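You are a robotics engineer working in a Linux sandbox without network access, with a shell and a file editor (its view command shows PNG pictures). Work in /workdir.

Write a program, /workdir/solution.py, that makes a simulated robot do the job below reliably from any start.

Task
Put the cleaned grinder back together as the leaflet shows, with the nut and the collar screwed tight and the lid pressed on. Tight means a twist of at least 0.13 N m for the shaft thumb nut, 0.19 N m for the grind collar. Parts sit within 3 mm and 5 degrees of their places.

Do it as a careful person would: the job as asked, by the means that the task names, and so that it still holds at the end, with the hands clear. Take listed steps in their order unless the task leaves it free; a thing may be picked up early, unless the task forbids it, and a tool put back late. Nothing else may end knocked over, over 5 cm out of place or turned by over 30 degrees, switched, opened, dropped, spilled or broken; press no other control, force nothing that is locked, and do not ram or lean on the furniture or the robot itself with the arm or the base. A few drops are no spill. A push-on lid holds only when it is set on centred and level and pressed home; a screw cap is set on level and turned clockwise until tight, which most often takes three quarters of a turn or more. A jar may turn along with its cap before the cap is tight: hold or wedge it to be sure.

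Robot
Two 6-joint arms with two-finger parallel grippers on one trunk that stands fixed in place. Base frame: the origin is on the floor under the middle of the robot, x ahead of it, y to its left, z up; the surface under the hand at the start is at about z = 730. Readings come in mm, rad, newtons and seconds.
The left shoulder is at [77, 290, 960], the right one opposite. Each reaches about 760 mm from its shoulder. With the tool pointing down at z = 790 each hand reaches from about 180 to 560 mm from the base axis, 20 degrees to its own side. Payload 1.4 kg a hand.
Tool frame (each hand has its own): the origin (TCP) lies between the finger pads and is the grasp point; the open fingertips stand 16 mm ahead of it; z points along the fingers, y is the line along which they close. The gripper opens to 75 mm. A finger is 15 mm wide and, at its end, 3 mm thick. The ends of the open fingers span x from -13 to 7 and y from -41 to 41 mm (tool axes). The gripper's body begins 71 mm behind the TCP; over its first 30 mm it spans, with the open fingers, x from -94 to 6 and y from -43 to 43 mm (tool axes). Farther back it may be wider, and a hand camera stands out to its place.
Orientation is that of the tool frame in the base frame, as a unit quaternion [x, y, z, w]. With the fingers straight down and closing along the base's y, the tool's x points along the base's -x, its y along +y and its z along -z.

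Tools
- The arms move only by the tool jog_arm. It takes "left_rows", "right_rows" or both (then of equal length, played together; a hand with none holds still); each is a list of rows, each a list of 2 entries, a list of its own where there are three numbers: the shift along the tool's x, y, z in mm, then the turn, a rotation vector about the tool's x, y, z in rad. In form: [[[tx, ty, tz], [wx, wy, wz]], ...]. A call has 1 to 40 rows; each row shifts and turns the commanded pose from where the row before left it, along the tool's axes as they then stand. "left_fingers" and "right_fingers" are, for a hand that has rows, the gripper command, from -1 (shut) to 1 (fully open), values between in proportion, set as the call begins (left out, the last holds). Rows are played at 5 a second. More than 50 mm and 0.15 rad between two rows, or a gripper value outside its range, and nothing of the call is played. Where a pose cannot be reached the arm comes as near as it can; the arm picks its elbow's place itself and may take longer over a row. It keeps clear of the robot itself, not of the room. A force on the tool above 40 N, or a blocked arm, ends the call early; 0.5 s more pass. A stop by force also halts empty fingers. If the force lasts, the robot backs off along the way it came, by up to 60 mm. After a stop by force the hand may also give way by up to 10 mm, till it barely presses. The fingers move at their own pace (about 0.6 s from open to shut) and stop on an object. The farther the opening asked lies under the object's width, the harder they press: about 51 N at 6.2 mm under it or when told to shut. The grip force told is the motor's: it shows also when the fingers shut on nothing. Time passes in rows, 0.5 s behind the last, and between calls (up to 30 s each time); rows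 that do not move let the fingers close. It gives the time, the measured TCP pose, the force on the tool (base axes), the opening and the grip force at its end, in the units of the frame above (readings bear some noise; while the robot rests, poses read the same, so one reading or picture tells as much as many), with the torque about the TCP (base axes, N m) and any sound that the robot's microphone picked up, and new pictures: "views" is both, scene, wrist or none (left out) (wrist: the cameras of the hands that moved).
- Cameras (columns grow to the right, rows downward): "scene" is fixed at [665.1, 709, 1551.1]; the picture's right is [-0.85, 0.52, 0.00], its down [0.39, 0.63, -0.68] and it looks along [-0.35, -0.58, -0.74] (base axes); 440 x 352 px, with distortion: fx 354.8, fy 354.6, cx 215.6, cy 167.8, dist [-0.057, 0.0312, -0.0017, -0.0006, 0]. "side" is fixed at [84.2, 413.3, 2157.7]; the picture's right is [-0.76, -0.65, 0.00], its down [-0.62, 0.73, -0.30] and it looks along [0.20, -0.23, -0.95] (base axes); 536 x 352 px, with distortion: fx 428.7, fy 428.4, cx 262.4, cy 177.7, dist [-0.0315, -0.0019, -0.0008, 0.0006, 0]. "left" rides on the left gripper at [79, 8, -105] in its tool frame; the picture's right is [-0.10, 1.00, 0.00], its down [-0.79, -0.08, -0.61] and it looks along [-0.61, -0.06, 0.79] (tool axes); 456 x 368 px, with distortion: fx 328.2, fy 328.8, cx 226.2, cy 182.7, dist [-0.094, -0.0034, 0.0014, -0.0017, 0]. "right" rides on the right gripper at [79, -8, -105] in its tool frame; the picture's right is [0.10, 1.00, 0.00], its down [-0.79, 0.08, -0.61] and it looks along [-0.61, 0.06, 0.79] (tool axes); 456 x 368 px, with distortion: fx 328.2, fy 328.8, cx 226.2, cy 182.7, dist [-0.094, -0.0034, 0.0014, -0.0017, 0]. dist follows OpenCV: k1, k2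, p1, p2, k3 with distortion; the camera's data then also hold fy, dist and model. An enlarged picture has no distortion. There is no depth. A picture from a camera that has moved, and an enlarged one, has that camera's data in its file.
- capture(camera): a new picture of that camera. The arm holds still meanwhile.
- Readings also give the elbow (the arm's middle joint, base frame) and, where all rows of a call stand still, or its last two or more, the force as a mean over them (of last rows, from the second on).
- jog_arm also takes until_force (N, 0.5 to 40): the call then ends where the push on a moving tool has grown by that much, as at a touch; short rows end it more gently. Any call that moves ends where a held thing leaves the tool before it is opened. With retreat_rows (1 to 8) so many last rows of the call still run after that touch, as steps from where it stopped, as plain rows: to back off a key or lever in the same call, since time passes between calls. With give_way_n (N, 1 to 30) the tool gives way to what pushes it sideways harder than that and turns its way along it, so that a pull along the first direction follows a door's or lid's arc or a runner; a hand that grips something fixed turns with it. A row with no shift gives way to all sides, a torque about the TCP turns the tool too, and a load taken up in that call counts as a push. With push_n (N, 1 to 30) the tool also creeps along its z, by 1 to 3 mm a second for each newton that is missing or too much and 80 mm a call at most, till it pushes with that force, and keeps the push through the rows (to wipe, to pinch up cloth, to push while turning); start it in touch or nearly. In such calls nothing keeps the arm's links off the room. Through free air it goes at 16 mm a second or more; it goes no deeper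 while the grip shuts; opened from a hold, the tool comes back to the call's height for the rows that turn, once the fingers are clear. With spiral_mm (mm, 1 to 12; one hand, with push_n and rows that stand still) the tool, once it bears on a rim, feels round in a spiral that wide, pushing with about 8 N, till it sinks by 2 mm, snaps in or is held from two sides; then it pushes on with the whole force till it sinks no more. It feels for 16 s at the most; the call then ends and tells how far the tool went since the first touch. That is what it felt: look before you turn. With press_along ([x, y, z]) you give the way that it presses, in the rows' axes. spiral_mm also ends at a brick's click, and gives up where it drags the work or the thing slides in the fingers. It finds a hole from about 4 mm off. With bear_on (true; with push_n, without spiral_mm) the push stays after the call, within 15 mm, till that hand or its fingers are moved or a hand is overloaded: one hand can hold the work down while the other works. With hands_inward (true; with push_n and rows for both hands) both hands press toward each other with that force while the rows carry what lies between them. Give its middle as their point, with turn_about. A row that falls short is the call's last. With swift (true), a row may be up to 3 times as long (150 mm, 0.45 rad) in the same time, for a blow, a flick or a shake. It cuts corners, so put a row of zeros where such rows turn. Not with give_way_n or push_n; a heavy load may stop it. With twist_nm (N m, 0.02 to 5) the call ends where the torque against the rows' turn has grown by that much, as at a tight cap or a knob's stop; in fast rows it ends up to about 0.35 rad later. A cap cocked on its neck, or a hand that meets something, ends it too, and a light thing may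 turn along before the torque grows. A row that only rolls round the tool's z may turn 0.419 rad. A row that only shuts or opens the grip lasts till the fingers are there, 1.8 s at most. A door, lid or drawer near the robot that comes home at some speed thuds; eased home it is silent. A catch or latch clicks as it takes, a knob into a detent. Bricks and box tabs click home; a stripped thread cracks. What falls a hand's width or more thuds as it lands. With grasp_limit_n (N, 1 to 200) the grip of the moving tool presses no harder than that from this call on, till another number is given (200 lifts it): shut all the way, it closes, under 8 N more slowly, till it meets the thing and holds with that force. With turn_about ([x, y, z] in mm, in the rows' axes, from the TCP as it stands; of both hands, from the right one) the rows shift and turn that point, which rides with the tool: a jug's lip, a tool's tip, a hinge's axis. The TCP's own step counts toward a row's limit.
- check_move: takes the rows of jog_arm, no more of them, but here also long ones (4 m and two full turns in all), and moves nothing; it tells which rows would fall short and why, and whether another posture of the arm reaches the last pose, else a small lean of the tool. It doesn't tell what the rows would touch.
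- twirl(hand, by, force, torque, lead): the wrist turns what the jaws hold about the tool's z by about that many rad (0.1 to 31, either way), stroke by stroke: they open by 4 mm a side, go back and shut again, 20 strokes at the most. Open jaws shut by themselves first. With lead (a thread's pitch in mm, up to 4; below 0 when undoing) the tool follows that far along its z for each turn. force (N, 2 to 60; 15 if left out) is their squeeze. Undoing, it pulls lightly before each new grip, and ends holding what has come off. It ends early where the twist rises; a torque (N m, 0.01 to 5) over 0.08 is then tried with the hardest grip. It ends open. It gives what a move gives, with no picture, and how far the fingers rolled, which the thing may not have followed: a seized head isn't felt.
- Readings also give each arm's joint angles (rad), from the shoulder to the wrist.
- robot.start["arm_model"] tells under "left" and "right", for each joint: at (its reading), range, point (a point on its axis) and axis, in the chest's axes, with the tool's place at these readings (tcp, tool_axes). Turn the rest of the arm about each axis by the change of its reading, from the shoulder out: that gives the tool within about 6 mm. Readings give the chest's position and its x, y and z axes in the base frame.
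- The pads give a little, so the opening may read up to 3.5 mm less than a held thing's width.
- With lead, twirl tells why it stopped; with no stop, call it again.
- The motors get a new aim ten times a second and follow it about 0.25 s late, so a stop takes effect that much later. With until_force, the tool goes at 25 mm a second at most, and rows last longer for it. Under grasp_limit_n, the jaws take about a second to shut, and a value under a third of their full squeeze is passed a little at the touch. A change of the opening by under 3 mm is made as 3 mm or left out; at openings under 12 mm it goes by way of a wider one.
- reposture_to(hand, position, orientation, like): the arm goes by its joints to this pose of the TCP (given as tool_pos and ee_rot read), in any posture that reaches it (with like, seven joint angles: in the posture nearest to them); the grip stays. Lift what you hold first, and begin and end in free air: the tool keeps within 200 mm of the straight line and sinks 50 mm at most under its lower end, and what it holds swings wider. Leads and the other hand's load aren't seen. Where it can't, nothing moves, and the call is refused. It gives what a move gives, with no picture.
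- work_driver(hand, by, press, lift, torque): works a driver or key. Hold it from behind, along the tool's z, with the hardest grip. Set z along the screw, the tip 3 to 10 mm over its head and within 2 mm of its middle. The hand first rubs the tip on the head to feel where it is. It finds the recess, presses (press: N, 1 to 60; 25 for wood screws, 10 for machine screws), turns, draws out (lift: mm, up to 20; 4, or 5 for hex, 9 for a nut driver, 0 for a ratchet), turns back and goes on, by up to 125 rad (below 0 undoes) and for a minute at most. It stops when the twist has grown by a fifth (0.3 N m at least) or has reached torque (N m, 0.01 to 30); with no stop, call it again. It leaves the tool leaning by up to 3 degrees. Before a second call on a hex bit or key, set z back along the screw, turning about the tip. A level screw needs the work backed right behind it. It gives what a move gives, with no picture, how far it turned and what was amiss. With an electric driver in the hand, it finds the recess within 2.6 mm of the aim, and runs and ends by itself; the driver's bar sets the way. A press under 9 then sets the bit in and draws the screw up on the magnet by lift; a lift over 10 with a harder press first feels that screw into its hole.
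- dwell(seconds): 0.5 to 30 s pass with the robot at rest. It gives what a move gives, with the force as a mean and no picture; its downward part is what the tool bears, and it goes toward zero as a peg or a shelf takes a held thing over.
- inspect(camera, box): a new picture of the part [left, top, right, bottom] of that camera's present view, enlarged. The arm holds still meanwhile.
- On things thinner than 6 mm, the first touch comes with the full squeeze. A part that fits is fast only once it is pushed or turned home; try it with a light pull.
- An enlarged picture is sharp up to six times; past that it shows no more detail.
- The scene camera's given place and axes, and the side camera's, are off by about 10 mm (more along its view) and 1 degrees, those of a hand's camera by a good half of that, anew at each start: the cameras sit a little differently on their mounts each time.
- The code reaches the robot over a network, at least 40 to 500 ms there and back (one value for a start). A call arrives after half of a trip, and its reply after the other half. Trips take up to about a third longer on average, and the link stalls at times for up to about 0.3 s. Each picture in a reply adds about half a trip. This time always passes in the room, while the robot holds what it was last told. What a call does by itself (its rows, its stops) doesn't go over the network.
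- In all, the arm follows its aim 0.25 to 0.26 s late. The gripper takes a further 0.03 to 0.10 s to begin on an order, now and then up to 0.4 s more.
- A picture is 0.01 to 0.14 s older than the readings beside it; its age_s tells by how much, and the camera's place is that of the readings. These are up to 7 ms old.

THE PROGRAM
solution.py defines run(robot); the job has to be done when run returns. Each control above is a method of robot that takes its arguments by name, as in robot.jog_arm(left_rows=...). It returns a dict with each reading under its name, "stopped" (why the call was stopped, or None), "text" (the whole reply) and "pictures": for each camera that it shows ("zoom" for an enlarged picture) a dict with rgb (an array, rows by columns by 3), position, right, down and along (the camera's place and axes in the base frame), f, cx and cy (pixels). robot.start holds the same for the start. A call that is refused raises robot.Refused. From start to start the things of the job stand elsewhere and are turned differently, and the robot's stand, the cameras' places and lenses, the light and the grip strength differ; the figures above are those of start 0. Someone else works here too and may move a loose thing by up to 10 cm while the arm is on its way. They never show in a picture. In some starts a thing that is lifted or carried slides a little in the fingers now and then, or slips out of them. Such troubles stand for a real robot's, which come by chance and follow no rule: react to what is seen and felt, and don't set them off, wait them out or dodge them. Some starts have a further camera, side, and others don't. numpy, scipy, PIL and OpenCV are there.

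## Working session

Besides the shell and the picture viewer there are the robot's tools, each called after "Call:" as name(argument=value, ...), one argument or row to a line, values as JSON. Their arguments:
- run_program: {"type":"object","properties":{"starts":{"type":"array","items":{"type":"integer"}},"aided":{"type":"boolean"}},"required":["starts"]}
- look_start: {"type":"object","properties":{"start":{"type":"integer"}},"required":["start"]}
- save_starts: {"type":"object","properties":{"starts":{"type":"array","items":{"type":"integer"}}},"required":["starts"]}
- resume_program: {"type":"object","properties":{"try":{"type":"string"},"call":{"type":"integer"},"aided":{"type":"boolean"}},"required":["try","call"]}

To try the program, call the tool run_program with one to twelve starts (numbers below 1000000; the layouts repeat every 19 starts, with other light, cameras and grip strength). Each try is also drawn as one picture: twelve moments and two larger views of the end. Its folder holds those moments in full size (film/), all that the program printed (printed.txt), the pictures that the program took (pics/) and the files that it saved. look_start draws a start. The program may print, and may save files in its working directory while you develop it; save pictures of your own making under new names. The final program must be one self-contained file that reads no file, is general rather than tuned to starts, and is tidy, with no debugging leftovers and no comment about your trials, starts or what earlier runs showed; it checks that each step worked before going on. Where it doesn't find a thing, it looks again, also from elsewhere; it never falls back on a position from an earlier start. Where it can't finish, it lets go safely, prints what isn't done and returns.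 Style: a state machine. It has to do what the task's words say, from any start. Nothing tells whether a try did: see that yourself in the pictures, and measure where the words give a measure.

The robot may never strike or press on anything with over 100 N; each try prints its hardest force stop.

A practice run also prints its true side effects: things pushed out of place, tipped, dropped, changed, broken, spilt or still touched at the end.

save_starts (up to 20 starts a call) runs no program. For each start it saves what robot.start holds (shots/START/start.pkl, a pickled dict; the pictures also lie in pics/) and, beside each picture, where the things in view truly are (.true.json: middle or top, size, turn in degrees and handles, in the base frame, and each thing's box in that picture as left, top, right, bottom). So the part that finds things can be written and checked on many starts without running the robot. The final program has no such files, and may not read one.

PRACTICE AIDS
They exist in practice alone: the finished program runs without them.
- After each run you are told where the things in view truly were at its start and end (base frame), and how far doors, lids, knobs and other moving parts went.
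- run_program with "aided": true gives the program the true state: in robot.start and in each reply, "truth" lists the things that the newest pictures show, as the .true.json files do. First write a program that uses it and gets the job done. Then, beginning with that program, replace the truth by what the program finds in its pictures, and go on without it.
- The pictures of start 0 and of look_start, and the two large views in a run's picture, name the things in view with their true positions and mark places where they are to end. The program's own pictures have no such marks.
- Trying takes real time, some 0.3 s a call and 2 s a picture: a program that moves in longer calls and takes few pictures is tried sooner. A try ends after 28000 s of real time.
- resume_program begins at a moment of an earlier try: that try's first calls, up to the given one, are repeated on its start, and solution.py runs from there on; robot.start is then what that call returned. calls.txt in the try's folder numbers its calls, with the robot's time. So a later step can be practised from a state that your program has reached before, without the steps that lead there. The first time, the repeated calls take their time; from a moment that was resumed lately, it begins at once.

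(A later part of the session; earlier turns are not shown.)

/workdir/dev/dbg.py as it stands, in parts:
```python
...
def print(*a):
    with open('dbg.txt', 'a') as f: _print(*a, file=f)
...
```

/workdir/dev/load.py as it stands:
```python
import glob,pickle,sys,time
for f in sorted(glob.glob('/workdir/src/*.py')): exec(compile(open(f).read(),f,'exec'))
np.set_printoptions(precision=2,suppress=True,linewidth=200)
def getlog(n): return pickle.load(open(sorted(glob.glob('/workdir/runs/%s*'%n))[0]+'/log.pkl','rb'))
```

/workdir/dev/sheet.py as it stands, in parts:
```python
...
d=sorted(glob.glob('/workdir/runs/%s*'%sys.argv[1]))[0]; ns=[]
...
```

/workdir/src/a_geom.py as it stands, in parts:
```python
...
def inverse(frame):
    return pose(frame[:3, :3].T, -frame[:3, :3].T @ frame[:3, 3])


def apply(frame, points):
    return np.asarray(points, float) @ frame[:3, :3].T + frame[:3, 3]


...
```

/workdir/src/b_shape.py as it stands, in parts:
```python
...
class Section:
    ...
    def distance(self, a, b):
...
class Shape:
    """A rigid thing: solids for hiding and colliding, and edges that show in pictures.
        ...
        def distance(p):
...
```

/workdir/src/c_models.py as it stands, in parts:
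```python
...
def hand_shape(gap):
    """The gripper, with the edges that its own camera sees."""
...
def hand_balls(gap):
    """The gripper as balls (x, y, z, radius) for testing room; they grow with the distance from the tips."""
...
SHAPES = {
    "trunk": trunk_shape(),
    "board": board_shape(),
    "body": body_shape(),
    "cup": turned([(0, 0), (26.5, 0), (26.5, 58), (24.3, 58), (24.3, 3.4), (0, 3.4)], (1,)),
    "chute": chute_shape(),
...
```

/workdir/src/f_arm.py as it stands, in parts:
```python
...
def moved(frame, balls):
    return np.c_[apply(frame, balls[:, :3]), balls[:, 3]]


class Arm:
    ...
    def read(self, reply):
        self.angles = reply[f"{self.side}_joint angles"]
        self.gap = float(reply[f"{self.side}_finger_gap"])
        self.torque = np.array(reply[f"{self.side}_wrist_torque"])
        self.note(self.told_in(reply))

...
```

```bash
cd /workdir; cat dev/dbg.py dev/e_common.py dev/e_asm.py dev/off.py dev/o_feas.py dev/build.sh dev/ed.py
```

```text
# ======== debugging hooks (not part of the final program)
import pickle, time, os, traceback
np.set_printoptions(precision=2, suppress=True, linewidth=200)
NAMES = {"body": "blue grinder body", "cup": "catch cup", "chute": "grinder chute", "sweeper": "brass sweeper", "cone": "cone burr", "spacer": "white spacer", "nut": "shaft thumb nut", "spring": "carrier spring", "carrier": "red burr carrier", "ring": "ring burr", "collar": "grind collar", "guard": "orange bean guard", "hopper": "blue hopper", "bellows": "rubber bellows", "lid": "walnut bellows lid"}
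DBG = dict(n=0, truth=None, calls=0, t=0, log=[], t0=time.time(), text=False)
_print = print
def print(*a):
    with open('dbg.txt', 'a') as f: _print(*a, file=f)
def say(*a): print(*a); _print(*a)
class Spy:
    def __init__(s, r): s._r = r; s.start = r.start; s.Refused = r.Refused; DBG['truth'] = r.start.get('truth'); DBG['last'] = r.start
    def __getattr__(s, name):
        f = getattr(s._r, name)
        def call(**k):
            DBG['calls'] += 1
            o = f(**k); DBG['t'] = o.get('time', DBG['t']); DBG['last'] = o
            if o.get('truth'): DBG['truth'] = o['truth']
            extra = [l for l in o['text'].split('\n') if l.strip() and not l.startswith(('left_', 'right_', 'chest', 'time', 'picture', 'truth', 'left joints allow', 'right joints allow'))]
            if name not in ('inspect', 'capture', 'check_move') and (extra and DBG['text'] or o.get('stopped') or any(w in o['text'] for w in ('sound', 'reach', 'thud', 'click', 'crack'))):
                print('   [%d %s]' % (DBG['calls'], name), ' | '.join(extra)[:400], 'STOP:%s' % o['stopped'] if o.get('stopped') else '')
            return o
        return call
def stamp(): return '[c%d t%.0f r%.0f]' % (DBG['calls'], DBG['t'], time.time() - DBG['t0'])
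def truth_err(thing):
    if not DBG['truth'] or thing.kind not in NAMES: return ''
    ts = [t for t in DBG['truth'] if t['name'] == NAMES[thing.kind]]
    if not ts: return 'no truth'
    m = apply(thing.frame, (38.7, 0, 87)) if thing.kind == 'body' else thing.middle
    t = min(ts, key=lambda t: norm(m - t['centre']))
    return 'err %s tilt %.1f/%s' % (np.round(m - t['centre'], 1), angle_between(thing.frame[:3, 2], UP) / DEG, t.get('tilt'))
def mark(view, shape, frame, covers, colour):
    if not hasattr(view, 'canvas'):
        view.canvas = cv2.resize(np.ascontiguousarray(view.rgb[..., ::-1]), None, fx=1.5, fy=1.5, interpolation=cv2.INTER_CUBIC); DBG['n'] += 1; view.n = DBG['n']; view.label = ''
    p, _ = view.edges(shape, frame, covers)
    for u in view.project(apply(frame, p)): cv2.circle(view.canvas, tuple(((u + 0.5) * 24 - 8).astype(int)), 12, colour, -1, cv2.LINE_AA, 4)
def flush(view, label):
    view.label += ' ' + label
    im = np.ascontiguousarray(view.canvas[::-1, ::-1] if getattr(view, 'flip', True) else view.canvas).copy(); cv2.putText(im, '%d%s' % (view.n, view.label), (3, 20), 0, 0.7, (0, 255, 255), 2)
    os.makedirs('dbg', exist_ok=True); cv2.imwrite('dbg/%03d.jpg' % view.n, im, [1, 90])
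_fit = Bench.fit
def fit_dbg(self, view, camera, thing, shape=None, covers=None, **k):
    before = thing.frame; rel0 = inverse(camera.frame) @ before
    r = _fit(self, view, camera, thing, shape, covers, **k)
    view.frame = camera.frame
    mark(view, shape or thing.shape, thing.frame, self.covers(thing) if covers is None else covers, (0, 255, 0) if r else (0, 0, 255))
    flush(view, '%s:%s' % (thing.kind, '%.2f' % r.score if r else 'X'))
    c = (shape or thing.shape).points.mean(axis=0) if thing.kind != 'body' else np.array([0, 0, 150.])
    d = apply(inverse(camera.frame) @ thing.frame, c) - apply(rel0, c)
    print('   pic%d %s %s %s moved(cam) %s %s' % (view.n, getattr(camera.holder, 'side', 'scene')[0], thing.kind, '%.2f/%d' % (r.score, r.count) if r else 'FAIL', np.round(d, 1), truth_err(thing)))
    DBG['log'].append(dict(n=view.n, kind=thing.kind, pic=dict(rgb=view.rgb, f=view.f, cx=view.middle[0], cy=view.middle[1], position=view.eye.copy(), right=view.frame[:3, 0], down=view.frame[:3, 1], along=view.frame[:3, 2]), frame=thing.frame, ok=bool(r), hands=[(a.gap, a.frame) for a in self.arms], things=[(t.kind, t.frame) for t in self.things], truth=DBG['truth']))
    return r
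Bench.fit = fit_dbg
def shot(bench, arm, points=None, spare=10, label='shot'):
    v = bench.snap(arm, points, spare); mark(v, Shape(), np.eye(4), (), (0, 0, 0)); flush(v, label); print('   pic%d %s' % (v.n, label))
    DBG['log'].append(dict(n=v.n, kind=label, pic=dict(rgb=v.rgb, f=v.f, cx=v.middle[0], cy=v.middle[1], position=v.eye.copy(), right=v.frame[:3, 0], down=v.frame[:3, 1], along=v.frame[:3, 2]), hands=[(a.gap, a.frame) for a in bench.arms], things=[(t.kind, t.frame) for t in bench.things], truth=DBG['truth']))
    return v
def save_log(): pickle.dump(DBG['log'], open('log.pkl', 'wb'))
def from_truth(bench, truth):
    out = {}
    for t in truth:
        kind = [k for k, n in NAMES.items() if n == t['name']]
        if not kind: continue
        kind = kind[0]; S = SHAPES[kind]; tl = 0.002 if t['tilt'] < 1 else 0.3
        if kind == 'body': F = shift(*t['centre']) @ spin(z=(t['yaw'] - 90) * DEG) @ shift(-38.7, 0, -87); sp = [5, 5, .3 if t['tilt'] < 1 else 5, tl / 3, tl / 3, 0.03]
        else:
            F = shift(*t['centre']) @ spin(z=t['yaw'] * DEG) @ shift(z=-(S.low[2] + S.high[2]) / 2); sp = [4, 4, .3 if t['tilt'] < 1 else 3, tl, tl, 0.5]
        th = bench.add(kind, F, sp); out.setdefault(kind, []).append(th)
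        if kind == 'spacer' and abs(t['centre'][2] - 750) < 1: out['board'] = [bench.add('board', shift(t['centre'][0] + 20, t['centre'][1] - 375, 740), [3, 3, .1, .001, .001, .01])]
    return out
def traced(cls, name, show):
    f = getattr(cls, name)
    def g(self, *a, **k):
        t = time.process_time(); r = f(self, *a, **k); x = show(self, r, time.process_time() - t, *a, **k)
        if x is not None: print('   ' + name, x)
        return r
    setattr(cls, name, g)
traced(Arm, 'glide', lambda s, r, t, goal, way, gain, **k: 'miss %s bias %s' % (goal[:3, 3] - s.frame[:3, 3], s.bias))
traced(Arm, 'advance', lambda s, r, t, goal, *a, **k: 'miss %s' % (goal[:3, 3] - s.frame[:3, 3]))
traced(Arm, 'wiggle', lambda s, r, t, goal, *a, **k: 'miss %s' % (goal[:3, 3] - s.frame[:3, 3]))
traced(Arm, 'grip', lambda s, r, t, *a, **k: '%s -> %.1f' % (a, s.gap))
def once(x):
    if x != DBG.get('once'): DBG['once'] = x; return x
traced(Fitter, 'offset', lambda s, r, t, *a: once('%s tilt %.1f' % (r[0], r[1] / DEG)))
traced(Fitter, 'plan_grasp', lambda s, g, t, part, *a: '%.1fs %s' % (t, g and (g.arm.side, round(float(g.cost), 2), g.opening, 'pitch %.0f' % (angle_between(g.local[:3, 2], -UP) / DEG), 'pad %s' % apply(g.local, PAD))))
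class Pk(pickle.Pickler):
    def persistent_id(s, o): return 'robot' if isinstance(o, Spy) else o.__name__ if isinstance(o, type) and globals().get(o.__name__) is o else None
def checkpoint(b, tag):
    with open('cp_%s.pkl' % tag, 'wb') as f: Pk(f).dump(b)
    say('CHECKPOINT', tag, 'call', DBG['calls'], stamp())
def restore(robot, path):
    class U(pickle.Unpickler):
        def persistent_load(s, p): return robot if p == 'robot' else globals()[p]
    return U(open(path, 'rb')).load()
traced(Fastener, 'lag', lambda s, r, t, arm: once('%.2f T %s gap %.1f' % (r / DEG, arm.torque, arm.gap)))
traced(Fastener, 'plan_strokes', lambda s, r, t, part: '%.1fs %s pitch %.0f range %.2f' % (t, r[0].side, angle_between(r[1][:3, 2], -UP) / DEG, r[2][0] - r[2][1]))
traced(Fastener, 'turn', lambda s, r, t, arm, part, local, angles, heights, *a, **k: '%s %s %s pad %s bias %s %s' % (np.array(angles), np.array(heights), a, apply(inverse(s.body.frame) @ arm.frame, PAD), arm.bias, truth_of(part.kind)))
def truth_of(kind): return [(t['centre'], t['yaw'], t['tilt']) for t in DBG['truth'] or [] if t['name'] == NAMES[kind]]
DBG['wrench'] = []
_read = Arm.read
def read_dbg(self, reply):
    _read(self, reply)
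    if not self.adrift: DBG['wrench'].append((self.side, self.chain.solve(self.aim), self.q, reply[self.side + '_contact_force'], self.torque))
Arm.read = read_dbg
def save_log(): pickle.dump(DBG['log'], open('log.pkl', 'wb')); pickle.dump(DBG['wrench'], open('wrench.pkl', 'wb'))

LIMIT = 600
class Timeout(BaseException): pass
def watchdog(seconds):
    import threading, signal, sys
    def hard():
        print('WATCHDOG hard exit'); sys.stdout.flush(); os._exit(3)
    t = threading.Timer(seconds + 60, hard); t.daemon = True; t.start()
    try:
        def h(*a): raise Timeout()
        signal.signal(signal.SIGALRM, h); signal.alarm(int(seconds))
    except ValueError: print('no alarm')
    return t
def run(robot):
    t = watchdog(LIMIT); robot = Spy(robot)
    try: work(robot)
    except (Exception, Timeout): say(traceback.format_exc()[-900:])
    save_log(); say(stamp()); t.cancel()

LIMIT = 1000
def setup(robot):
    b = Fastener(robot); b.T = from_truth(b, robot.start['truth']); b.body = b.T['body'][0]
    return b
def true_z(b, kind):
    t = truth_of(kind)
    return t[0][0][2] - b.body.frame[2, 3] - (SHAPES[kind].high[2] + SHAPES[kind].low[2]) / 2 if t else None
def do(b, part, anyway=False):
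    say('==', part.kind, stamp()); rc = RECIPES[part.kind]
    for k in range(3):
        try: arm = b.take(part, lambda arms: b.plan_for_seat(part, arms)); break
        except Setback as e:
            say('take', e)
            for a in b.arms:
                if a.load or a.gap < 60 and norm(a.frame[:3, 3] - part.middle) < 80: a.load = None; a.grip(rc.width + 14); a.withdraw(UP, 30)
            part.hand_over(None, (4, 4, 1, .05, .05, .5)); F = part.frame
            t = truth_of(part.kind); t = min(t, key=lambda t: norm(t[0] - part.middle)); part.put(shift(*t[0]) @ shift(z=-part.shape.high[2] / 2), (4, 4, .5, .03, .03, .5))
    try: seat = b.insert(arm, part)
    except Setback as e:
        say('insert', e)
        if not anyway: raise
        seat = shift(*rc.seat) @ spin(z=heading((inverse(b.body.frame) @ part.frame)[:3, 0]))
    h = b.offset(part, seat)[0][2] if rc.rest or anyway else 0
    b.let_go(arm, b.body.frame[:3, 2], max(35, rc.guide + 15))
    part.put(b.body.frame @ seat @ shift(z=h), (1, 1, 3, .04, .04, 1 if rc.turns > 3 else 0.1), b.body)
    b.compare(arm, part); b.compare(b.other(arm), part); b.offset(part, seat); say('   truth', truth_of(part.kind), 'z', true_z(b, part.kind))
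    checkpoint(b, part.kind)
def shaft(b):
    for k in ('sweeper', 'cone', 'spacer', 'nut'): do(b, b.T[k][0])
    b.screw(b.T['nut'][0]); checkpoint(b, 'tight')
def crown(b):
    for p in b.T['spring']: do(b, p)
    do(b, b.T['carrier'][0], True); do(b, b.T['ring'][0], True)
def top(b):
    do(b, b.T['collar'][0], True)
    c = b.T['collar'][0]; z = true_z(b, 'collar'); RECIPES['collar'].seat = (0, 0, z - 12); RECIPES["collar"].rest = 12
    try: b.screw(c)
    except Setback as e: say('screw', e); [a.withdraw(UP, 35) for a in b.arms]
    z = true_z(b, 'collar'); say('collar z', z); c.put(b.body.frame @ shift(z=z), (.2, .2, .5, .01, .01, 1), b.body); checkpoint(b, 'collared')
    RECIPES['guard'].seat = (0, 0, z + 26.2); do(b, b.T['guard'][0], True)
    RECIPES['hopper'].seat = (0, 0, z + 38); do(b, b.T['hopper'][0], True)
    RECIPES['bellows'].seat = (0, 0, true_z(b, 'hopper') + 30); do(b, b.T['bellows'][0], True)
    if 'lid' not in b.T:
        b.travel(b.arms[1], b.arms[1].home); b.snap(b.arms[1]); b.T.update(from_truth(b, [t for t in DBG['truth'] if 'lid' in t['name']]))
    RECIPES['lid'].seat = (0, 0, true_z(b, 'bellows') + 31); do(b, b.T['lid'][0], True)
    DBG['text'] = True; r = b.press(b.T['lid'][0], 26); say(r['left_contact_force'], r['right_contact_force'], true_z(b, 'lid'))
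def work(robot):
    b = setup(robot); L, R = b.arms; T = b.T
    x, y = [t for t in robot.start['truth'] if 'body' in t['name']][0]['centre'][:2]
    b.park(R); b.visit(L, b.body, (260, 330)); b.park(L); b.visit(R, b.body, (260, 330))
    if (x, y) in ((477, -5),): shaft(b)
    elif (x, y) in ((313, -20), (377, -5), (506, -80)): crown(b); top(b)
    elif (x, y) in ((433, 23),): top(b)
    else: do(b, T['cup'][0]); do(b, T['chute'][0], True)
exec(open('/workdir/dev/load.py').read())
_s=open('/workdir/dev/dbg.py').read(); exec(_s[_s.index('NAMES ='):_s.index('DBG =')]); exec(_s[_s.index('def from_truth'):_s.index('def traced')])
class Fake:
    class Refused(Exception): pass
    def __init__(s,n): s.start=pickle.load(open('/workdir/shots/%d/start.pkl'%n,'rb'))
    def check_move(s,**k): return {}
import json
def truth(n):
    out={}
    for f in glob.glob('/workdir/shots/%d/pics/*.true.json'%n):
        d=json.load(open(f)); d=d if isinstance(d,list) else d.get('things',d)
        for t in d: out[t['name'],tuple(t['centre'])]=t
    return list(out.values())
def bench(n,cls=None):
    Bench.calibrate=lambda *a:None
    b=(cls or Fastener)(Fake(n)); b.T=from_truth(b,truth(n)); b.body=b.T['body'][0]; return b
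exec(open('/workdir/dev/off.py').read())
ORDER='cup chute sweeper cone spacer nut spring spring spring carrier ring collar guard hopper bellows lid'.split()
for n in map(int,sys.argv[1].split(',')):
    b=bench(n); out=[]; t0=time.time()
    for kind in ORDER[:int(sys.argv[2])]:
        if not b.T.get(kind): out.append(kind+':?'); continue
        part=b.T[kind].pop()
        g=b.plan_for_seat(part)
        if not g and kind not in ():
            F=part.frame; res=None
            for y in (300,-300):
              for yaw in ((0,1.57,3.14,-1.57) if kind=='chute' else (0,)):
                part.put(shift(400,y*1.8,730)@spin(z=yaw),[1]*6); res=res or b.plan_for_seat(part)
            out.append('%s:%s'%(kind.upper(),'restage' if res else 'NO'))
        elif g.cost>2: out.append('%s:%s%.1f/p%.0f'%(kind,g.arm.side[0],g.cost,angle_between(g.local[:3,2],-UP)/DEG))
        part.put(b.body.frame@b.seats(part)[0],[1]*6,b.body)
    print(n,' '.join(out),'%.0fs'%(time.time()-t0),flush=True)
#!/bin/bash
# usage: build.sh [dev files...]  -> solution.py
cd /workdir; cat src/*.py > solution.py
for f in "$@"; do cat dev/$f.py >> solution.py; done
python3 -m py_compile solution.py && wc -l solution.py
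import os; os.chdir('/workdir')
def sub(f, a, b, n=1):
    f = f if '/' in f else [os.path.join('src', x) for x in sorted(os.listdir('src')) if x.startswith(f)][0]
    s=open(f).read(); assert a in s, (f, a[:80]); open(f,'w').write(s.replace(a,b) if n==0 else s.replace(a,b,n))
def cut(f, a, b, new):
    f = f if '/' in f else [os.path.join('src', x) for x in sorted(os.listdir('src')) if x.startswith(f)][0]
    s=open(f).read(); i=s.index(a); j=s.index(b,i) if b else len(s); open(f,'w').write(s[:i]+new+s[j:])
```

View /workdir/start0/pics/000_scene.png

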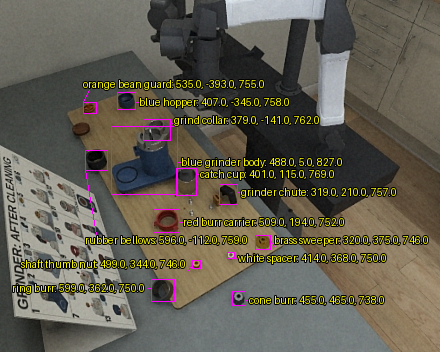

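```bash
cd /workdir; cat dev/e_sink.py; ls runs | tail -20; cat runs/033*/dbg.txt | head -80
```

```text
def work(robot):
    b = Bench(robot); L, R = b.arms; b.park(L)
    for place, yaw, pitch in (((270, 237, 830), 1.2, 30), ((380, -250, 800), 0.2, 15), ((480, -20, 950), 0.5, 40)):
        G = hand_down(place, yaw, pitch * DEG)
        b.travel(R, shift(z=40) @ G, 23)
        def show(tag): say('%-8s' % tag, 'read-aim', (R.told[:3, 3] - R.aim[:3, 3]).round(1), 'lag', ((R.chain.solve(R.aim) - R.q) * 1e3).round(0), R.gap)
        for rep in range(2):
            R.glide(shift(z=11) @ G, UP, 0.5, gap=23); show('glide'); R.advance(G, 4); show('advance')
            if rep == 0:
                R.read(robot.dwell(seconds=2)); show('dwell')
                R.jog([R.aim]); show('zero')
            R.grip(13, 20); show('13')
            R.grip(0, 20); show('shut')
029_start1
029_start10
029_start11
029_start7
030_start0
030_start1
030_start10
030_start11
030_start13
030_start7
031_start0
031_start1
031_start10
031_start11
031_start13
031_start14
031_start15
031_start7
032_start7
033_start7
   pic1 l fingers 0.92/197 moved(cam) [-4.8  1.5  1.4] 
   pic2 r fingers 0.92/200 moved(cam) [2.3 1.6 5.6] 
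   glide miss [ 0.28  0.36 -0.94] bias [ 0.14  0.18 -0.47]
glide    read-aim [1.  0.2 4.8] lag [ 3. 11. -5.  2.  4.  1.] 22.8
   advance miss [-0.48  0.18 -0.03]
advance  read-aim [1.4 0.1 4.9] lag [ 3. 10. -2. -0.  2. -0.] 22.8
dwell    read-aim [0.9 0.3 4.7] lag [ 2. 10. -2. -0.  2.  0.] 22.8
zero     read-aim [0.9 0.2 4.6] lag [ 2. 10. -3.  0.  2.  0.] 22.8
   grip (13, 20) -> 12.0
13       read-aim [ 0.7 -0.2 -0.2] lag [ 1. -0. -1.  1. -1. -1.] 12.0
   grip (0, 20) -> 0.0
shut     read-aim [ 0.5 -0.1 -0.3] lag [ 0. -0. -1.  1. -2. -1.] 0.0
   glide miss [-1.12  0.82 -0.44] bias [-0.42  0.59 -0.69]
glide    read-aim [ 1.4 -0.1  4.8] lag [ 2. 11. -5.  1.  0.  3.] 23.2
   advance miss [ 1.74 -0.92 -0.03]
advance  read-aim [0.5 0.5 4.9] lag [-0. 13. -8.  5. -2.  2.] 23.2
   grip (13, 20) -> 12.8
13       read-aim [-0.2 -0.8 -1.3] lag [ 1. -1. -3.  0.  1. -1.] 12.8
   grip (0, 20) -> 0.0
shut     read-aim [ 1.9 -0.9  1.6] lag [ 5.  2.  3. -5.  3.  0.] 0.0
   glide miss [1.55 0.35 0.31] bias [0.77 0.18 0.15]
glide    read-aim [0.1 0.3 2. ] lag [ 0.  7. -1. -3.  4.  5.] 23.2
   advance miss [-0.8   1.72  0.13]
advance  read-aim [ 0.8 -0.8  1.9] lag [ 4.  4.  3. -6.  5.  7.] 23.2
dwell    read-aim [0.7 0.3 2.1] lag [ 1.  5.  4. -7.  4.  6.] 23.2
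zero     read-aim [0.7 0.3 2.1] lag [ 1.  5.  4. -7.  4.  6.] 23.2
   grip (13, 20) -> 12.0
13       read-aim [0.1 0.2 0.6] lag [ 1.  1.  2. -3.  4.  2.] 12.0
   grip (0, 20) -> 0.4
shut     read-aim [ 0.6 -0.3  0.7] lag [ 1.  1.  2. -2. -1.  0.] 0.4
   glide miss [-0.44  0.03 -0.38] bias [ 0.55  0.19 -0.03]
glide    read-aim [1.3 0.2 2.5] lag [ 3.  5.  5. -6.  8.  5.] 23.6
   advance miss [ 0.29 -0.07 -0.08]
advance  read-aim [1.  0.3 2.6] lag [ 3.  6.  4. -6.  8.  3.] 23.6
   grip (13, 20) -> 12.4
13       read-aim [0.4 0.1 0.9] lag [ 1.  2.  1. -2.  4.  4.] 12.4
   grip (0, 20) -> 0.0
shut     read-aim [0.4 0.1 0.9] lag [ 1.  2.  1. -2.  4.  4.] 0.0
   glide miss [-0.54  1.59  0.4 ] bias [-0.27  0.8   0.2 ]
glide    read-aim [ 1.2 -1.9  3.1] lag [ 7.  8. -3.  3. 10. 11.] 23.2
   advance miss [ 0.5  -1.17 -0.09]
advance  read-aim [ 0.7 -0.8  3.3] lag [ 4.  7. -1.  2.  9.  8.] 23.2
dwell    read-aim [ 0.7 -0.8  3.2] lag [ 4.  7. -1.  2.  9.  8.] 23.2
zero     read-aim [ 0.6 -0.8  3.2] lag [ 4.  7. -2.  2.  8.  8.] 23.2
   grip (13, 20) -> 14.4
13       read-aim [ 0.7 -0.7  1.4] lag [ 3.  2.  1. -1.  3.  2.] 14.4
   grip (0, 20) -> 0.4
shut     read-aim [ 0.2 -0.9  1.1] lag [ 2.  2.  2. -4.  1.  1.] 0.4
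   glide miss [-0.06 -0.49  0.61] bias [-0.3   0.55  0.5 ]
glide    read-aim [ 1.  -0.6  2.7] lag [2. 4. 2. 0. 2. 7.] 23.6
   advance miss [ 0.63  0.07 -0.  ]
advance  read-aim [ 0.4 -0.8  2.8] lag [ 2.  5.  2. -4.  2.  6.] 23.6
   grip (13, 20) -> 12.8
13       read-aim [ 0.9 -0.2  1.5] lag [1. 1. 2. 0. 0. 2.] 12.8
   grip (0, 20) -> 0.0
shut     read-aim [ 0.7 -0.4  1.5] lag [ 1.  1.  3. -2.  0.  0.] 0.0
[c36 t66 r28]
```

```bash
cd /workdir; grep -l -i "left the\|slip\|leaves\|thud" runs/*/dbg.txt runs/*/printed.txt 2>/dev/null; grep -i -h "left the\|slip\|leaves\|thud" runs/*/dbg.txt | cut -c1-260 | head -20; ls runs/031_start14; cat runs/031_start14/printed.txt | cut -c1-250; grep -n "" runs/031_start14/dbg.txt | cut -c1-170 | sed -n 1,70p
```

```text
runs/026_start7/dbg.txt
runs/027_start7/dbg.txt
runs/029_start1/dbg.txt
runs/029_start7/dbg.txt
runs/030_start10/dbg.txt
runs/015_start11/printed.txt
runs/015_start6/printed.txt
runs/027_start7/printed.txt
runs/029_start1/printed.txt
runs/030_start10/printed.txt
   [57 jog_arm] stopped in row 12 (left hand): the held thing left the tool; the commanded pose is now the measured one STOP:stopped in row 12 (left hand): the held thing left the tool; the commanded pose is now the measured one
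turned yaw -172.1 pad [-2.85 14.55  9.87] lagturn [0. 0. 0.] T [ 0.01 -0.01  0.03] gap 0.0 stopped in row 12 (left hand): the held thing left the tool; the commanded pose is now the measured one
stopped in row 12 (left hand): the held thing left the tool; the commanded pose is now the measured one
   [1 jog_arm] stopped in row 5 (left hand): the held thing left the tool; the commanded pose is now the measured one STOP:stopped in row 5 (left hand): the held thing left the tool; the commanded pose is now the measured one
<run_path>.Setback: the left arm was stopped: stopped in row 5 (left hand): the held thing left the tool; the commanded pose is now the measured one
   [114 jog_arm] stopped in row 3 (left hand): the held thing left the tool; the commanded pose is now the measured one STOP:stopped in row 3 (left hand): the held thing left the tool; the commanded pose is now the measured one
<run_path>.Setback: the left arm was stopped: stopped in row 3 (left hand): the held thing left the tool; the commanded pose is now the measured one
   [208 jog_arm] stopped in row 3 (right hand): the held thing left the tool; the commanded pose is now the measured one STOP:stopped in row 3 (right hand): the held thing left the tool; the commanded pose is now the measured one
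   [214 jog_arm] stopped in row 7 (right hand): the held thing left the tool; the commanded pose is now the measured one STOP:stopped in row 7 (right hand): the held thing left the tool; the commanded pose is now the measured one
   [220 jog_arm] stopped in row 4 (right hand): the held thing left the tool; the commanded pose is now the measured one STOP:stopped in row 4 (right hand): the held thing left the tool; the commanded pose is now the measured one
   [227 jog_arm] stopped in row 4 (right hand): the held thing left the tool; the commanded pose is now the measured one STOP:stopped in row 4 (right hand): the held thing left the tool; the commanded pose is now the measured one
   [233 jog_arm] stopped in row 4 (right hand): the held thing left the tool; the commanded pose is now the measured one STOP:stopped in row 4 (right hand): the held thing left the tool; the commanded pose is now the measured one
   [239 jog_arm] stopped in row 4 (right hand): the held thing left the tool; the commanded pose is now the measured one STOP:stopped in row 4 (right hand): the held thing left the tool; the commanded pose is now the measured one
   [246 jog_arm] stopped in row 6 (right hand): the held thing left the tool; the commanded pose is now the measured one STOP:stopped in row 6 (right hand): the held thing left the tool; the commanded pose is now the measured one
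   [252 jog_arm] stopped in row 5 (right hand): the held thing left the tool; the commanded pose is now the measured one STOP:stopped in row 5 (right hand): the held thing left the tool; the commanded pose is now the measured one
   [19 jog_arm] stopped in row 5 (left hand): the held thing left the tool; the commanded pose is now the measured one STOP:stopped in row 5 (left hand): the held thing left the tool; the commanded pose is now the measured one
insert the left arm was stopped: stopped in row 5 (left hand): the held thing left the tool; the commanded pose is now the measured one
<run_path>.Setback: the left arm was stopped: stopped in row 5 (left hand): the held thing left the tool; the commanded pose is now the measured one
calls.txt
dbg
dbg.txt
film
film.png
log.pkl
pics
printed.txt
solution.py
wrench.pkl
== cup [c8 t16 r26]
insert the left arm was stopped: stopped in row 7 (left hand): the force on the tool passed its limit at 40 N (the readings are from after the stop); the commanded pose is now the measured one
^^^^^^^^^^
  File "solution.py", line 1648, in insert
    arm.advance(aim, 2 if level > recipe.guide - 6 else 4)
    ~~~~~~~~~~~^^^^^^^^^^^^^^^^^^^^^^^^^^^^^^^^^^^^^^^^^^^
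  File "solution.py", line 1892, in g
    t = time.process_time(); r = f(self, *a, **k); x = show(self, r, time.process_time() - t, *a, **k)
                                 ~^^^^^^^^^^^^^^^
  File "solution.py", line 1083, in advance
    self.follow(path[1:] - path[0] + self.chain.solve(self.aim), **options)
    ~~~~~~~~~~~^^^^^^^^^^^^^^^^^^^^^^^^^^^^^^^^^^^^^^^^^^^^^^^^^^^^^^^^^^^^
  File "solution.py", line 1022, in follow
    raise Setback(f"the {self.side} arm was stopped: {reply['stopped'] or 'out of reach'}")
<run_path>.Setback: the left arm was stopped: stopped in row 7 (left hand): the force on the tool passed its limit at 40 N (the readings are from after the stop); the commanded pose is now the measured one

[c50 t100 r204]
1:   pic1 l fingers 0.94/188 moved(cam) [ 3.9  0.9 -7. ] 
2:   pic2 r fingers 0.91/197 moved(cam) [-3.6 -4.8 11.2] 
3:   pic3 l body 0.80/2018 moved(cam) [-15.2  19.5   2.6] err [-2.7 -4.5 -0. ] tilt 0.0/0
4:   pic4 r body 0.79/1897 moved(cam) [1.3 7.7 8.8] err [-1.9 -1.9 -0. ] tilt 0.0/0
5:== cup [c8 t16 r26]
6:   plan_grasp 5.9s ('left', 0.5, 67, 'pitch 15', 'pad [ 0.  0. 48.]')
7:   pic5 l cup 0.69/528 moved(cam) [-2.6 -2.2 -5.1] err [-3.5 -1.1  0. ] tilt 0.0/0
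8:   plan_grasp 1.0s ('left', 0.51, 67, 'pitch 15', 'pad [ 0.  0. 48.]')
9:   pic6 l cup 0.70/549 moved(cam) [ 0.9  0.2 -0.4] err [-3.3 -0.6  0.1] tilt 0.0/0
10:   plan_grasp 0.9s ('left', 0.51, 67, 'pitch 15', 'pad [ 0.  0. 48.]')
11:   glide miss [ 0.85 -0.38 -0.84] bias [ 0.68 -0.3  -0.67]
12:   advance miss [-0.18 -0.04  1.02]
13:   grip (0, 25) -> 53.3
14:   pic7 l body 0.79/560 moved(cam) [-1.9 -0.6 -1. ] err [-1.  -1.7 -0.1] tilt 0.0/0
15:   pic7 l cup 0.67/485 moved(cam) [-0.1 -0.7 -0.1] err [-1.5 -1.3  0.2] tilt 0.8/1
16:   glide miss [ 0.03 -2.54 -3.38] bias [ 0.02 -2.04 -2.7 ]
17:   pic8 l body 0.72/427 moved(cam) [-1.  -0.   0.3] err [-1.1 -1.7 -0.1] tilt 0.0/0
18:   pic8 l cup 0.67/485 moved(cam) [-0.  -0.  -0.2] err [-2.2 -1.7  0.6] tilt 0.5/1
19:   pic9 r body 0.59/550 moved(cam) [-1.  -0.1 -0.6] err [-1.1 -1.7 -0.1] tilt 0.0/0
20:   pic9 r cup 0.62/373 moved(cam) [-0.8 -0.2 -0. ] err [-2.  -1.9  0.4] tilt 0.7/1
21:   glide miss [ 0.23 -0.23 -3.45] bias [ 0.14 -2.15 -4.43]
22:   offset [-0.53 -0.43  9.44] tilt 0.4
23:   advance miss [-0.66  0.25 -8.63]
24:   offset [-1.02  1.39  7.66] tilt 1.2
25:   wiggle miss [ -0.54   0.37 -10.81]
26:   offset [-0.03  1.84  7.88] tilt 1.2
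27:   pic10 l body 0.74/507 moved(cam) [ 0.4 -0.7  0.3] err [-1.2 -1.4 -0.1] tilt 0.0/0
28:   pic10 l cup 0.68/484 moved(cam) [ 0.  -0.2 -0.4] err [-1.8 -1.8 -0.5] tilt 0.8/1
29:   pic11 r body 0.55/444 moved(cam) [0.  0.2 0.2] err [-1.5 -1.4 -0.1] tilt 0.0/0
30:   pic11 r cup 0.59/375 moved(cam) [0.1 0.1 0.5] err [-1.9 -1.5 -0.4] tilt 1.0/1
31:   offset [0.2  1.19 8.7 ] tilt 1.0
32:   glide miss [-1.95  0.11 -4.89] bias [-1.42 -2.06 -7.63]
33:   pic12 l body 0.73/503 moved(cam) [-0.6  0.1  0.4] err [-1.3 -1.4 -0.1] tilt 0.0/0
34:   pic12 l cup 0.69/485 moved(cam) [-0.  -0.  -0.1] err [-2.5 -1.6 -0.3] tilt 0.8/1
35:   pic13 r body 0.58/458 moved(cam) [-0.   0.1  0.2] err [-1.7 -1.2 -0.1] tilt 0.0/0
36:   pic13 r cup 0.61/374 moved(cam) [-0.1 -0.1  0.3] err [-2.8 -1.2 -0.4] tilt 0.9/1
37:   glide miss [ 0.89 -0.7  -3.55] bias [-0.97 -2.41 -9.4 ]
38:   pic14 l body 0.72/477 moved(cam) [-0.1 -0.2  0.4] err [-1.7 -1.2 -0.1] tilt 0.0/0
39:   pic14 l cup 0.68/485 moved(cam) [-0.  -0.  -0.1] err [-2.1 -0.5 -0.5] tilt 0.9/1
40:   pic15 r body 0.58/451 moved(cam) [-0.1  0.1  0.1] err [-2.1 -0.8 -0.1] tilt 0.0/0
41:   pic15 r cup 0.63/369 moved(cam) [-0.   0.1  0.2] err [-2.6  0.  -0.4] tilt 1.0/1
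42:   glide miss [ 2.89 -2.07 -3.12] bias [  0.18  -3.24 -10.65]
43:   pic16 l body 0.71/454 moved(cam) [0.3 0.  0.3] err [-2.1 -0.8 -0.1] tilt 0.0/0
44:   pic16 l cup 0.69/483 moved(cam) [-0.   0.  -0.1] err [-3.5  0.   0.1] tilt 1.0/1
45:   pic17 r body 0.60/449 moved(cam) [-0.  0.  0.] err [-2.4 -0.5 -0.1] tilt 0.0/0
46:   pic17 r cup 0.62/368 moved(cam) [-0.1 -0.1  0.2] err [-3.7  0.3  0.1] tilt 1.1/1
47:   glide miss [ 1.68 -2.48 -4.  ] bias [  0.86  -4.23 -12.25]
48:   offset [-2.87 -2.53  9.99] tilt 1.0
49:   advance miss [ 1.8  -2.58 -7.5 ]
50:   offset [-3.76 -2.44  6.51] tilt 1.8
51:   wiggle miss [  1.45  -2.5  -12.69]
52:   offset [-2.73 -1.59  9.71] tilt 1.0
53:   pic18 l body 0.71/517 moved(cam) [ 0.4 -0.1  0.3] err [-3.3 -0.4 -0.1] tilt 0.0/0
54:   pic18 l cup 0.63/484 moved(cam) [-0.1  0.2 -0.1] err [-3.8 -0.6  0. ] tilt 0.9/1
55:   pic19 r body 0.58/456 moved(cam) [-0.1 -0.   0. ] err [-3.6 -0.1 -0.1] tilt 0.0/0
56:   pic19 r cup 0.64/362 moved(cam) [-0.2 -0.3  0.1] err [-3.9 -0.3 -0.2] tilt 1.1/1
57:   offset [-2.08 -1.54  9.84] tilt 1.1
58:   glide miss [ 1.77 -2.79 -5.2 ] bias [  2.27  -6.46 -15.45]
59:   pic20 l body 0.69/466 moved(cam) [-0.1 -0.3  0.5] err [-3.5 -0.1 -0.1] tilt 0.0/0
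60:   pic20 l cup 0.68/485 moved(cam) [-0.   0.  -0.1] err [-3.7  0.2 -1.3] tilt 1.5/1
61:   pic21 r body 0.60/468 moved(cam) [-0.1  0.  -0. ] err [-3.8  0.3 -0. ] tilt 0.0/0
62:   pic21 r cup 0.62/347 moved(cam) [0.  0.2 0.1] err [-4.2  0.7 -1.1] tilt 1.6/1
63:   glide miss [ 1.77 -3.26 -5.06] bias [  3.16  -8.1  -17.45]
64:   glide miss [ 2.04 -3.68 -4.75] bias [  3.97  -9.57 -19.05]
65:   glide miss [ 1.87 -3.93 -4.54] bias [  4.72 -11.14 -20.65]
66:   offset [-6.07 -3.92 10.54] tilt 2.9
67:   [50 jog_arm] stops so far: 1, the hardest at 40 N | stopped in row 7 (left hand): the force on the tool passed its limit at 40 N (the readings are from after the st
68:insert the left arm was stopped: stopped in row 7 (left hand): the force on the tool passed its limit at 40 N (the readings are from after the stop); the commanded pos
69:^^^^^^^^^^
70:  File "solution.py", line 1648, in insert
```

```bash
cd /workdir; python3 - <<'E'
import re
s=open('truth_all.txt').read()
print(s[:3000])
E
nproc; free -g
```

```text
--- start 0
  blue grinder body    [488, 5, 827] [110, 180, 174] yaw 82 tilt 0 [740, 914] 
  blue hopper          [407, -345, 758] [57, 57, 36] yaw 101 tilt 0 [740, 776] 
  brass sweeper        [320, 375, 746] [39, 39, 12] yaw 147 tilt 0 [740, 752] 
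  carrier spring       [381, 213, 747] [9, 9, 14] yaw 127 tilt 0 [740, 754] 
  carrier spring       [420, 168, 747] [9, 9, 14] yaw 62 tilt 0 [740, 754] 
  carrier spring       [436, 204, 747] [9, 9, 14] yaw 21 tilt 0 [740, 754] 
  catch cup            [401, 115, 769] [53, 53, 58] yaw -82 tilt 0 [740, 798] 
  cone burr            [455, 465, 738] [30, 30, 17] yaw -162 tilt 0 [730, 747] 
  grind collar         [379, -141, 762] [87, 87, 45] yaw 137 tilt 0 [740, 785] 
  grinder chute        [319, 210, 757] [22, 50, 40] yaw -172 tilt 23 [729, 785] 
  orange bean guard    [535, -393, 755] [43, 43, 30] yaw -7 tilt 0 [740, 770] 
  red burr carrier     [509, 194, 752] [73, 67, 24] yaw -105 tilt 0 [740, 764] 
  ring burr            [599, 362, 750] [47, 47, 22] yaw 119 tilt 26 [726, 774] 
  rubber bellows       [596, -112, 759] [56, 56, 38] yaw -8 tilt 0 [740, 778] 
  shaft thumb nut      [499, 344, 746] [18, 18, 12] yaw -7 tilt 0 [740, 752] 
  white spacer         [414, 368, 750] [16, 16, 4] yaw -89 tilt 0 [748, 752] 
--- start 1
  blue grinder body    [506, -80, 827] [110, 180, 174] yaw 85 tilt 0 [740, 914] 
  blue hopper          [496, -428, 758] [57, 57, 36] yaw 83 tilt 0 [740, 776] 
  brass sweeper        [427, 218, 746] [39, 39, 12] yaw -147 tilt 0 [740, 752] 
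  carrier spring       [520, 150, 747] [9, 9, 14] yaw 94 tilt 0 [740, 754] 
  carrier spring       [550, 28, 747] [9, 9, 14] yaw 59 tilt 0 [740, 754] 
  carrier spring       [555, 172, 747] [9, 9, 14] yaw 82 tilt 0 [740, 754] 
  catch cup            [453, 53, 769] [53, 53, 58] yaw -115 tilt 0 [740, 798] 
  cone burr            [379, 394, 738] [30, 30, 17] yaw -122 tilt 0 [730, 747] 
  grind collar         [498, -232, 762] [87, 87, 45] yaw 31 tilt 0 [740, 785] 
  grinder chute        [649, 15, 757] [22, 50, 40] yaw -4 tilt 23 [729, 785] 
  orange bean guard    [327, -365, 752] [43, 43, 30] yaw -28 tilt 21 [727, 776] 
  red burr carrier     [598, 114, 752] [73, 67, 24] yaw -90 tilt 0 [740, 764] 
  ring burr            [629, 206, 751] [47, 47, 22] yaw 149 tilt 0 [740, 762] 
  rubber bellows       [639, -256, 759] [56, 56, 38] yaw -32 tilt 0 [740, 778] 
  shaft thumb nut      [537, 375, 736] [18, 18, 12] yaw -30 tilt 0 [730, 742] 
  white spacer         [477, 319, 750] [16, 16, 4] yaw -90 tilt 0 [748, 752] 
--- start 2
  blue grinder body    [336, -18, 822] [110, 180, 174] yaw -105 tilt 4 [729, 915] 
  blue hopper          [324, -309, 758] [57, 57, 36] yaw -168 tilt 0 [740, 776] 
  brass sweeper        [609, 326, 746] [39, 39, 12] yaw 51 tilt 0 [740, 752] 
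  carrier spring       [426, 240, 747] [9, 9, 14] yaw 47 tilt 0 [740, 754] 
  carrier spring       [435, 164, 747] [9, 9, 14] yaw -15 tilt 0 [740, 754] 
  carrier spring       [488, 166, 747] [9, 9, 14]
2
               total        used        free      shared  buff/cache   available
Mem:               3           0           3           0           0           3
Swap:              0           0           0
```

```bash
cd /workdir; cat dev/sheet.py; python3 dev/sheet.py 031_start14 "9,10,11,21" 2 0.8; python3 - <<'E'
exec(open('/workdir/dev/load.py').read())
L=pickle.load(open('runs/031_start14/log.pkl','rb'))
for e in L:
    if e['n']==11 and e['kind']=='cup':
        B=[f for k,f in e['things'] if k=='body'][0]
        g,F=e['hands'][0]; R=inverse(B)@F; print(g); print(R)
        balls=moved(R,hand_balls(53)); d=SHAPES['body'].distance(balls[:,:3],40)-balls[:,3]
        for i in np.argsort(d)[:6]: print(d[i], hand_balls(53)[i], balls[i])
E
```

```text
import sys,glob,cv2,numpy as np
# usage: sheet.py RUN[_start] "1,2,5-8" cols scale
d=sorted(glob.glob('/workdir/runs/%s*'%sys.argv[1]))[0]; ns=[]
for p in sys.argv[2].split(','):
    a=p.split('-'); ns+=list(range(int(a[0]),int(a[-1])+1))
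cols=int(sys.argv[3]) if len(sys.argv)>3 else 3; sc=float(sys.argv[4]) if len(sys.argv)>4 else 0.7
W,H=int(684*sc),int(560*sc)
ims=[cv2.resize(cv2.imread('%s/dbg/%03d.jpg'%(d,n)),(W,H),interpolation=cv2.INTER_AREA) for n in ns if glob.glob('%s/dbg/%03d.jpg'%(d,n))]
ims+=[ims[0]*0]*(-len(ims)%cols)
cv2.imwrite('/workdir/tmp/a.png',np.vstack([np.hstack(ims[i:i+cols]) for i in range(0,len(ims),cols)]))
53.3
[[ 0.94 -0.22 -0.27 91.96]
 [-0.21 -0.98  0.05  0.21]
 [-0.27  0.01 -0.96 92.61]
 [ 0.    0.    0.    1.  ]]
3.193564442887432 [-59.53  29.18 -43.     2.07] [ 41.09 -17.93 150.29   2.07]
5.0 [ -44.    0. -115.   35.] [ 81.21   3.26 215.24  35.  ]
5.0 [ -44.    0. -150.   35.] [ 90.51   1.34 248.92  35.  ]
8.028427628245563 [-59.53  43.98 -43.     2.07] [ 37.83 -32.37 150.37   2.07]
9.272784309262196 [-32.88  27.69 -16.     1.12] [ 59.25 -20.67 117.07   1.12]
11.0453689739218 [-48.58  28.62 -33.     1.72] [ 48.83 -19.18 137.7    1.72]
```

View /workdir/tmp/a.png

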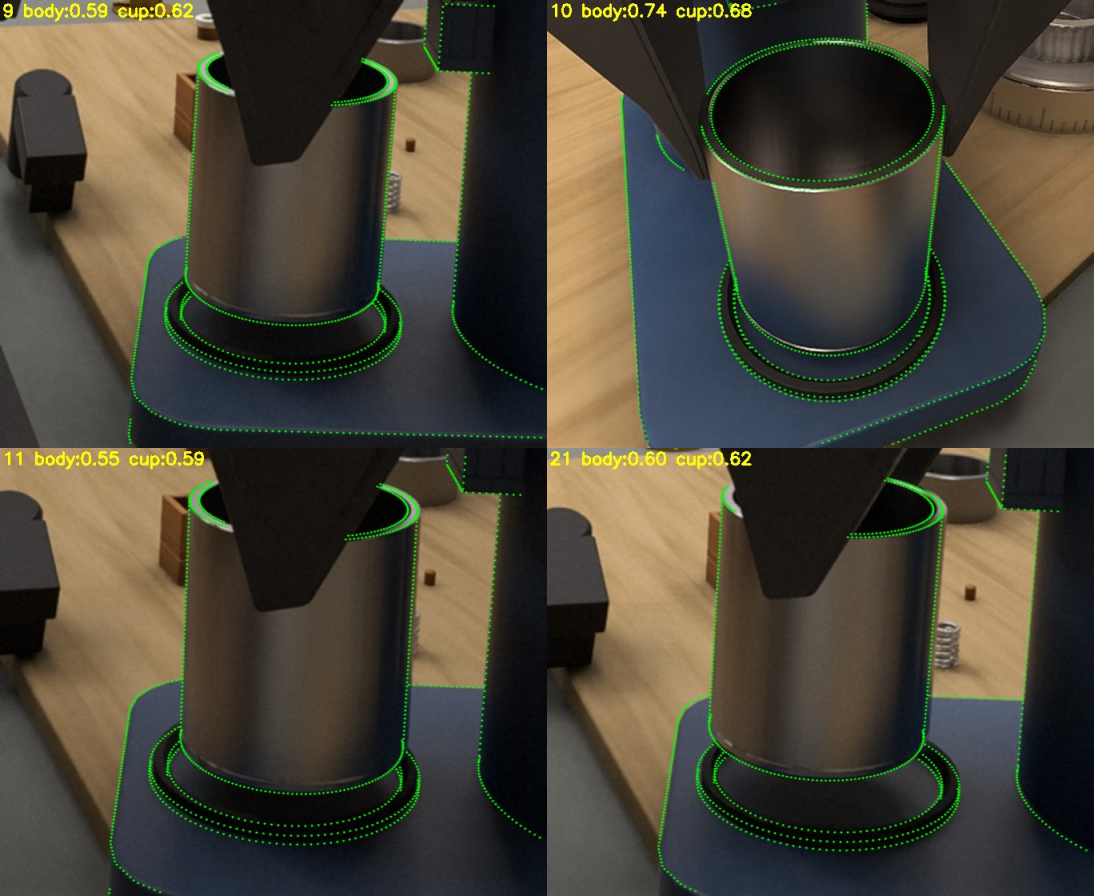

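```bash
cd /workdir; python3 - <<'E'
exec(open('/workdir/dev/load.py').read())
L=pickle.load(open('runs/031_start14/log.pkl','rb'))
for e in L:
    if e['n'] in (11,15,19,21) and e['kind']=='cup':
        B=[f for k,f in e['things'] if k=='body'][0]
        g,F=e['hands'][0]; R=inverse(F)@B
        P=apply(R,SHAPES['body'].points); H=hand_shape(53); H2=Shape(); H2.solids=H.solids[:-2]; H2.low,H2.high=H.low,H.high
        d=H2.distance(P,20); i=d.argmin(); print(e['n'],d[i],P[i],SHAPES['body'].points[i], 'shaft', apply(R,(0,0,174.3)))
print(len(hand_balls(53)))
E
```

```text
11 4.105790806045634 [-63.96  26.05 -41.46] [ 37.2  -13.85 150.  ] shaft [-108.42   20.85  -54.21]
15 3.959737539638387 [-63.26  26.58 -41.03] [ 38.14 -11.03 150.  ] shaft [-107.94   27.43  -54.07]
19 3.8521393487839815 [-62.88  30.94 -40.83] [ 37.2  -13.85 150.  ] shaft [-107.61   30.79  -53.71]
21 3.1972527504452932 [-60.96  34.54 -39.99] [ 36.66 -15.24 150.  ] shaft [-105.4    34.93  -53.84]
426
```

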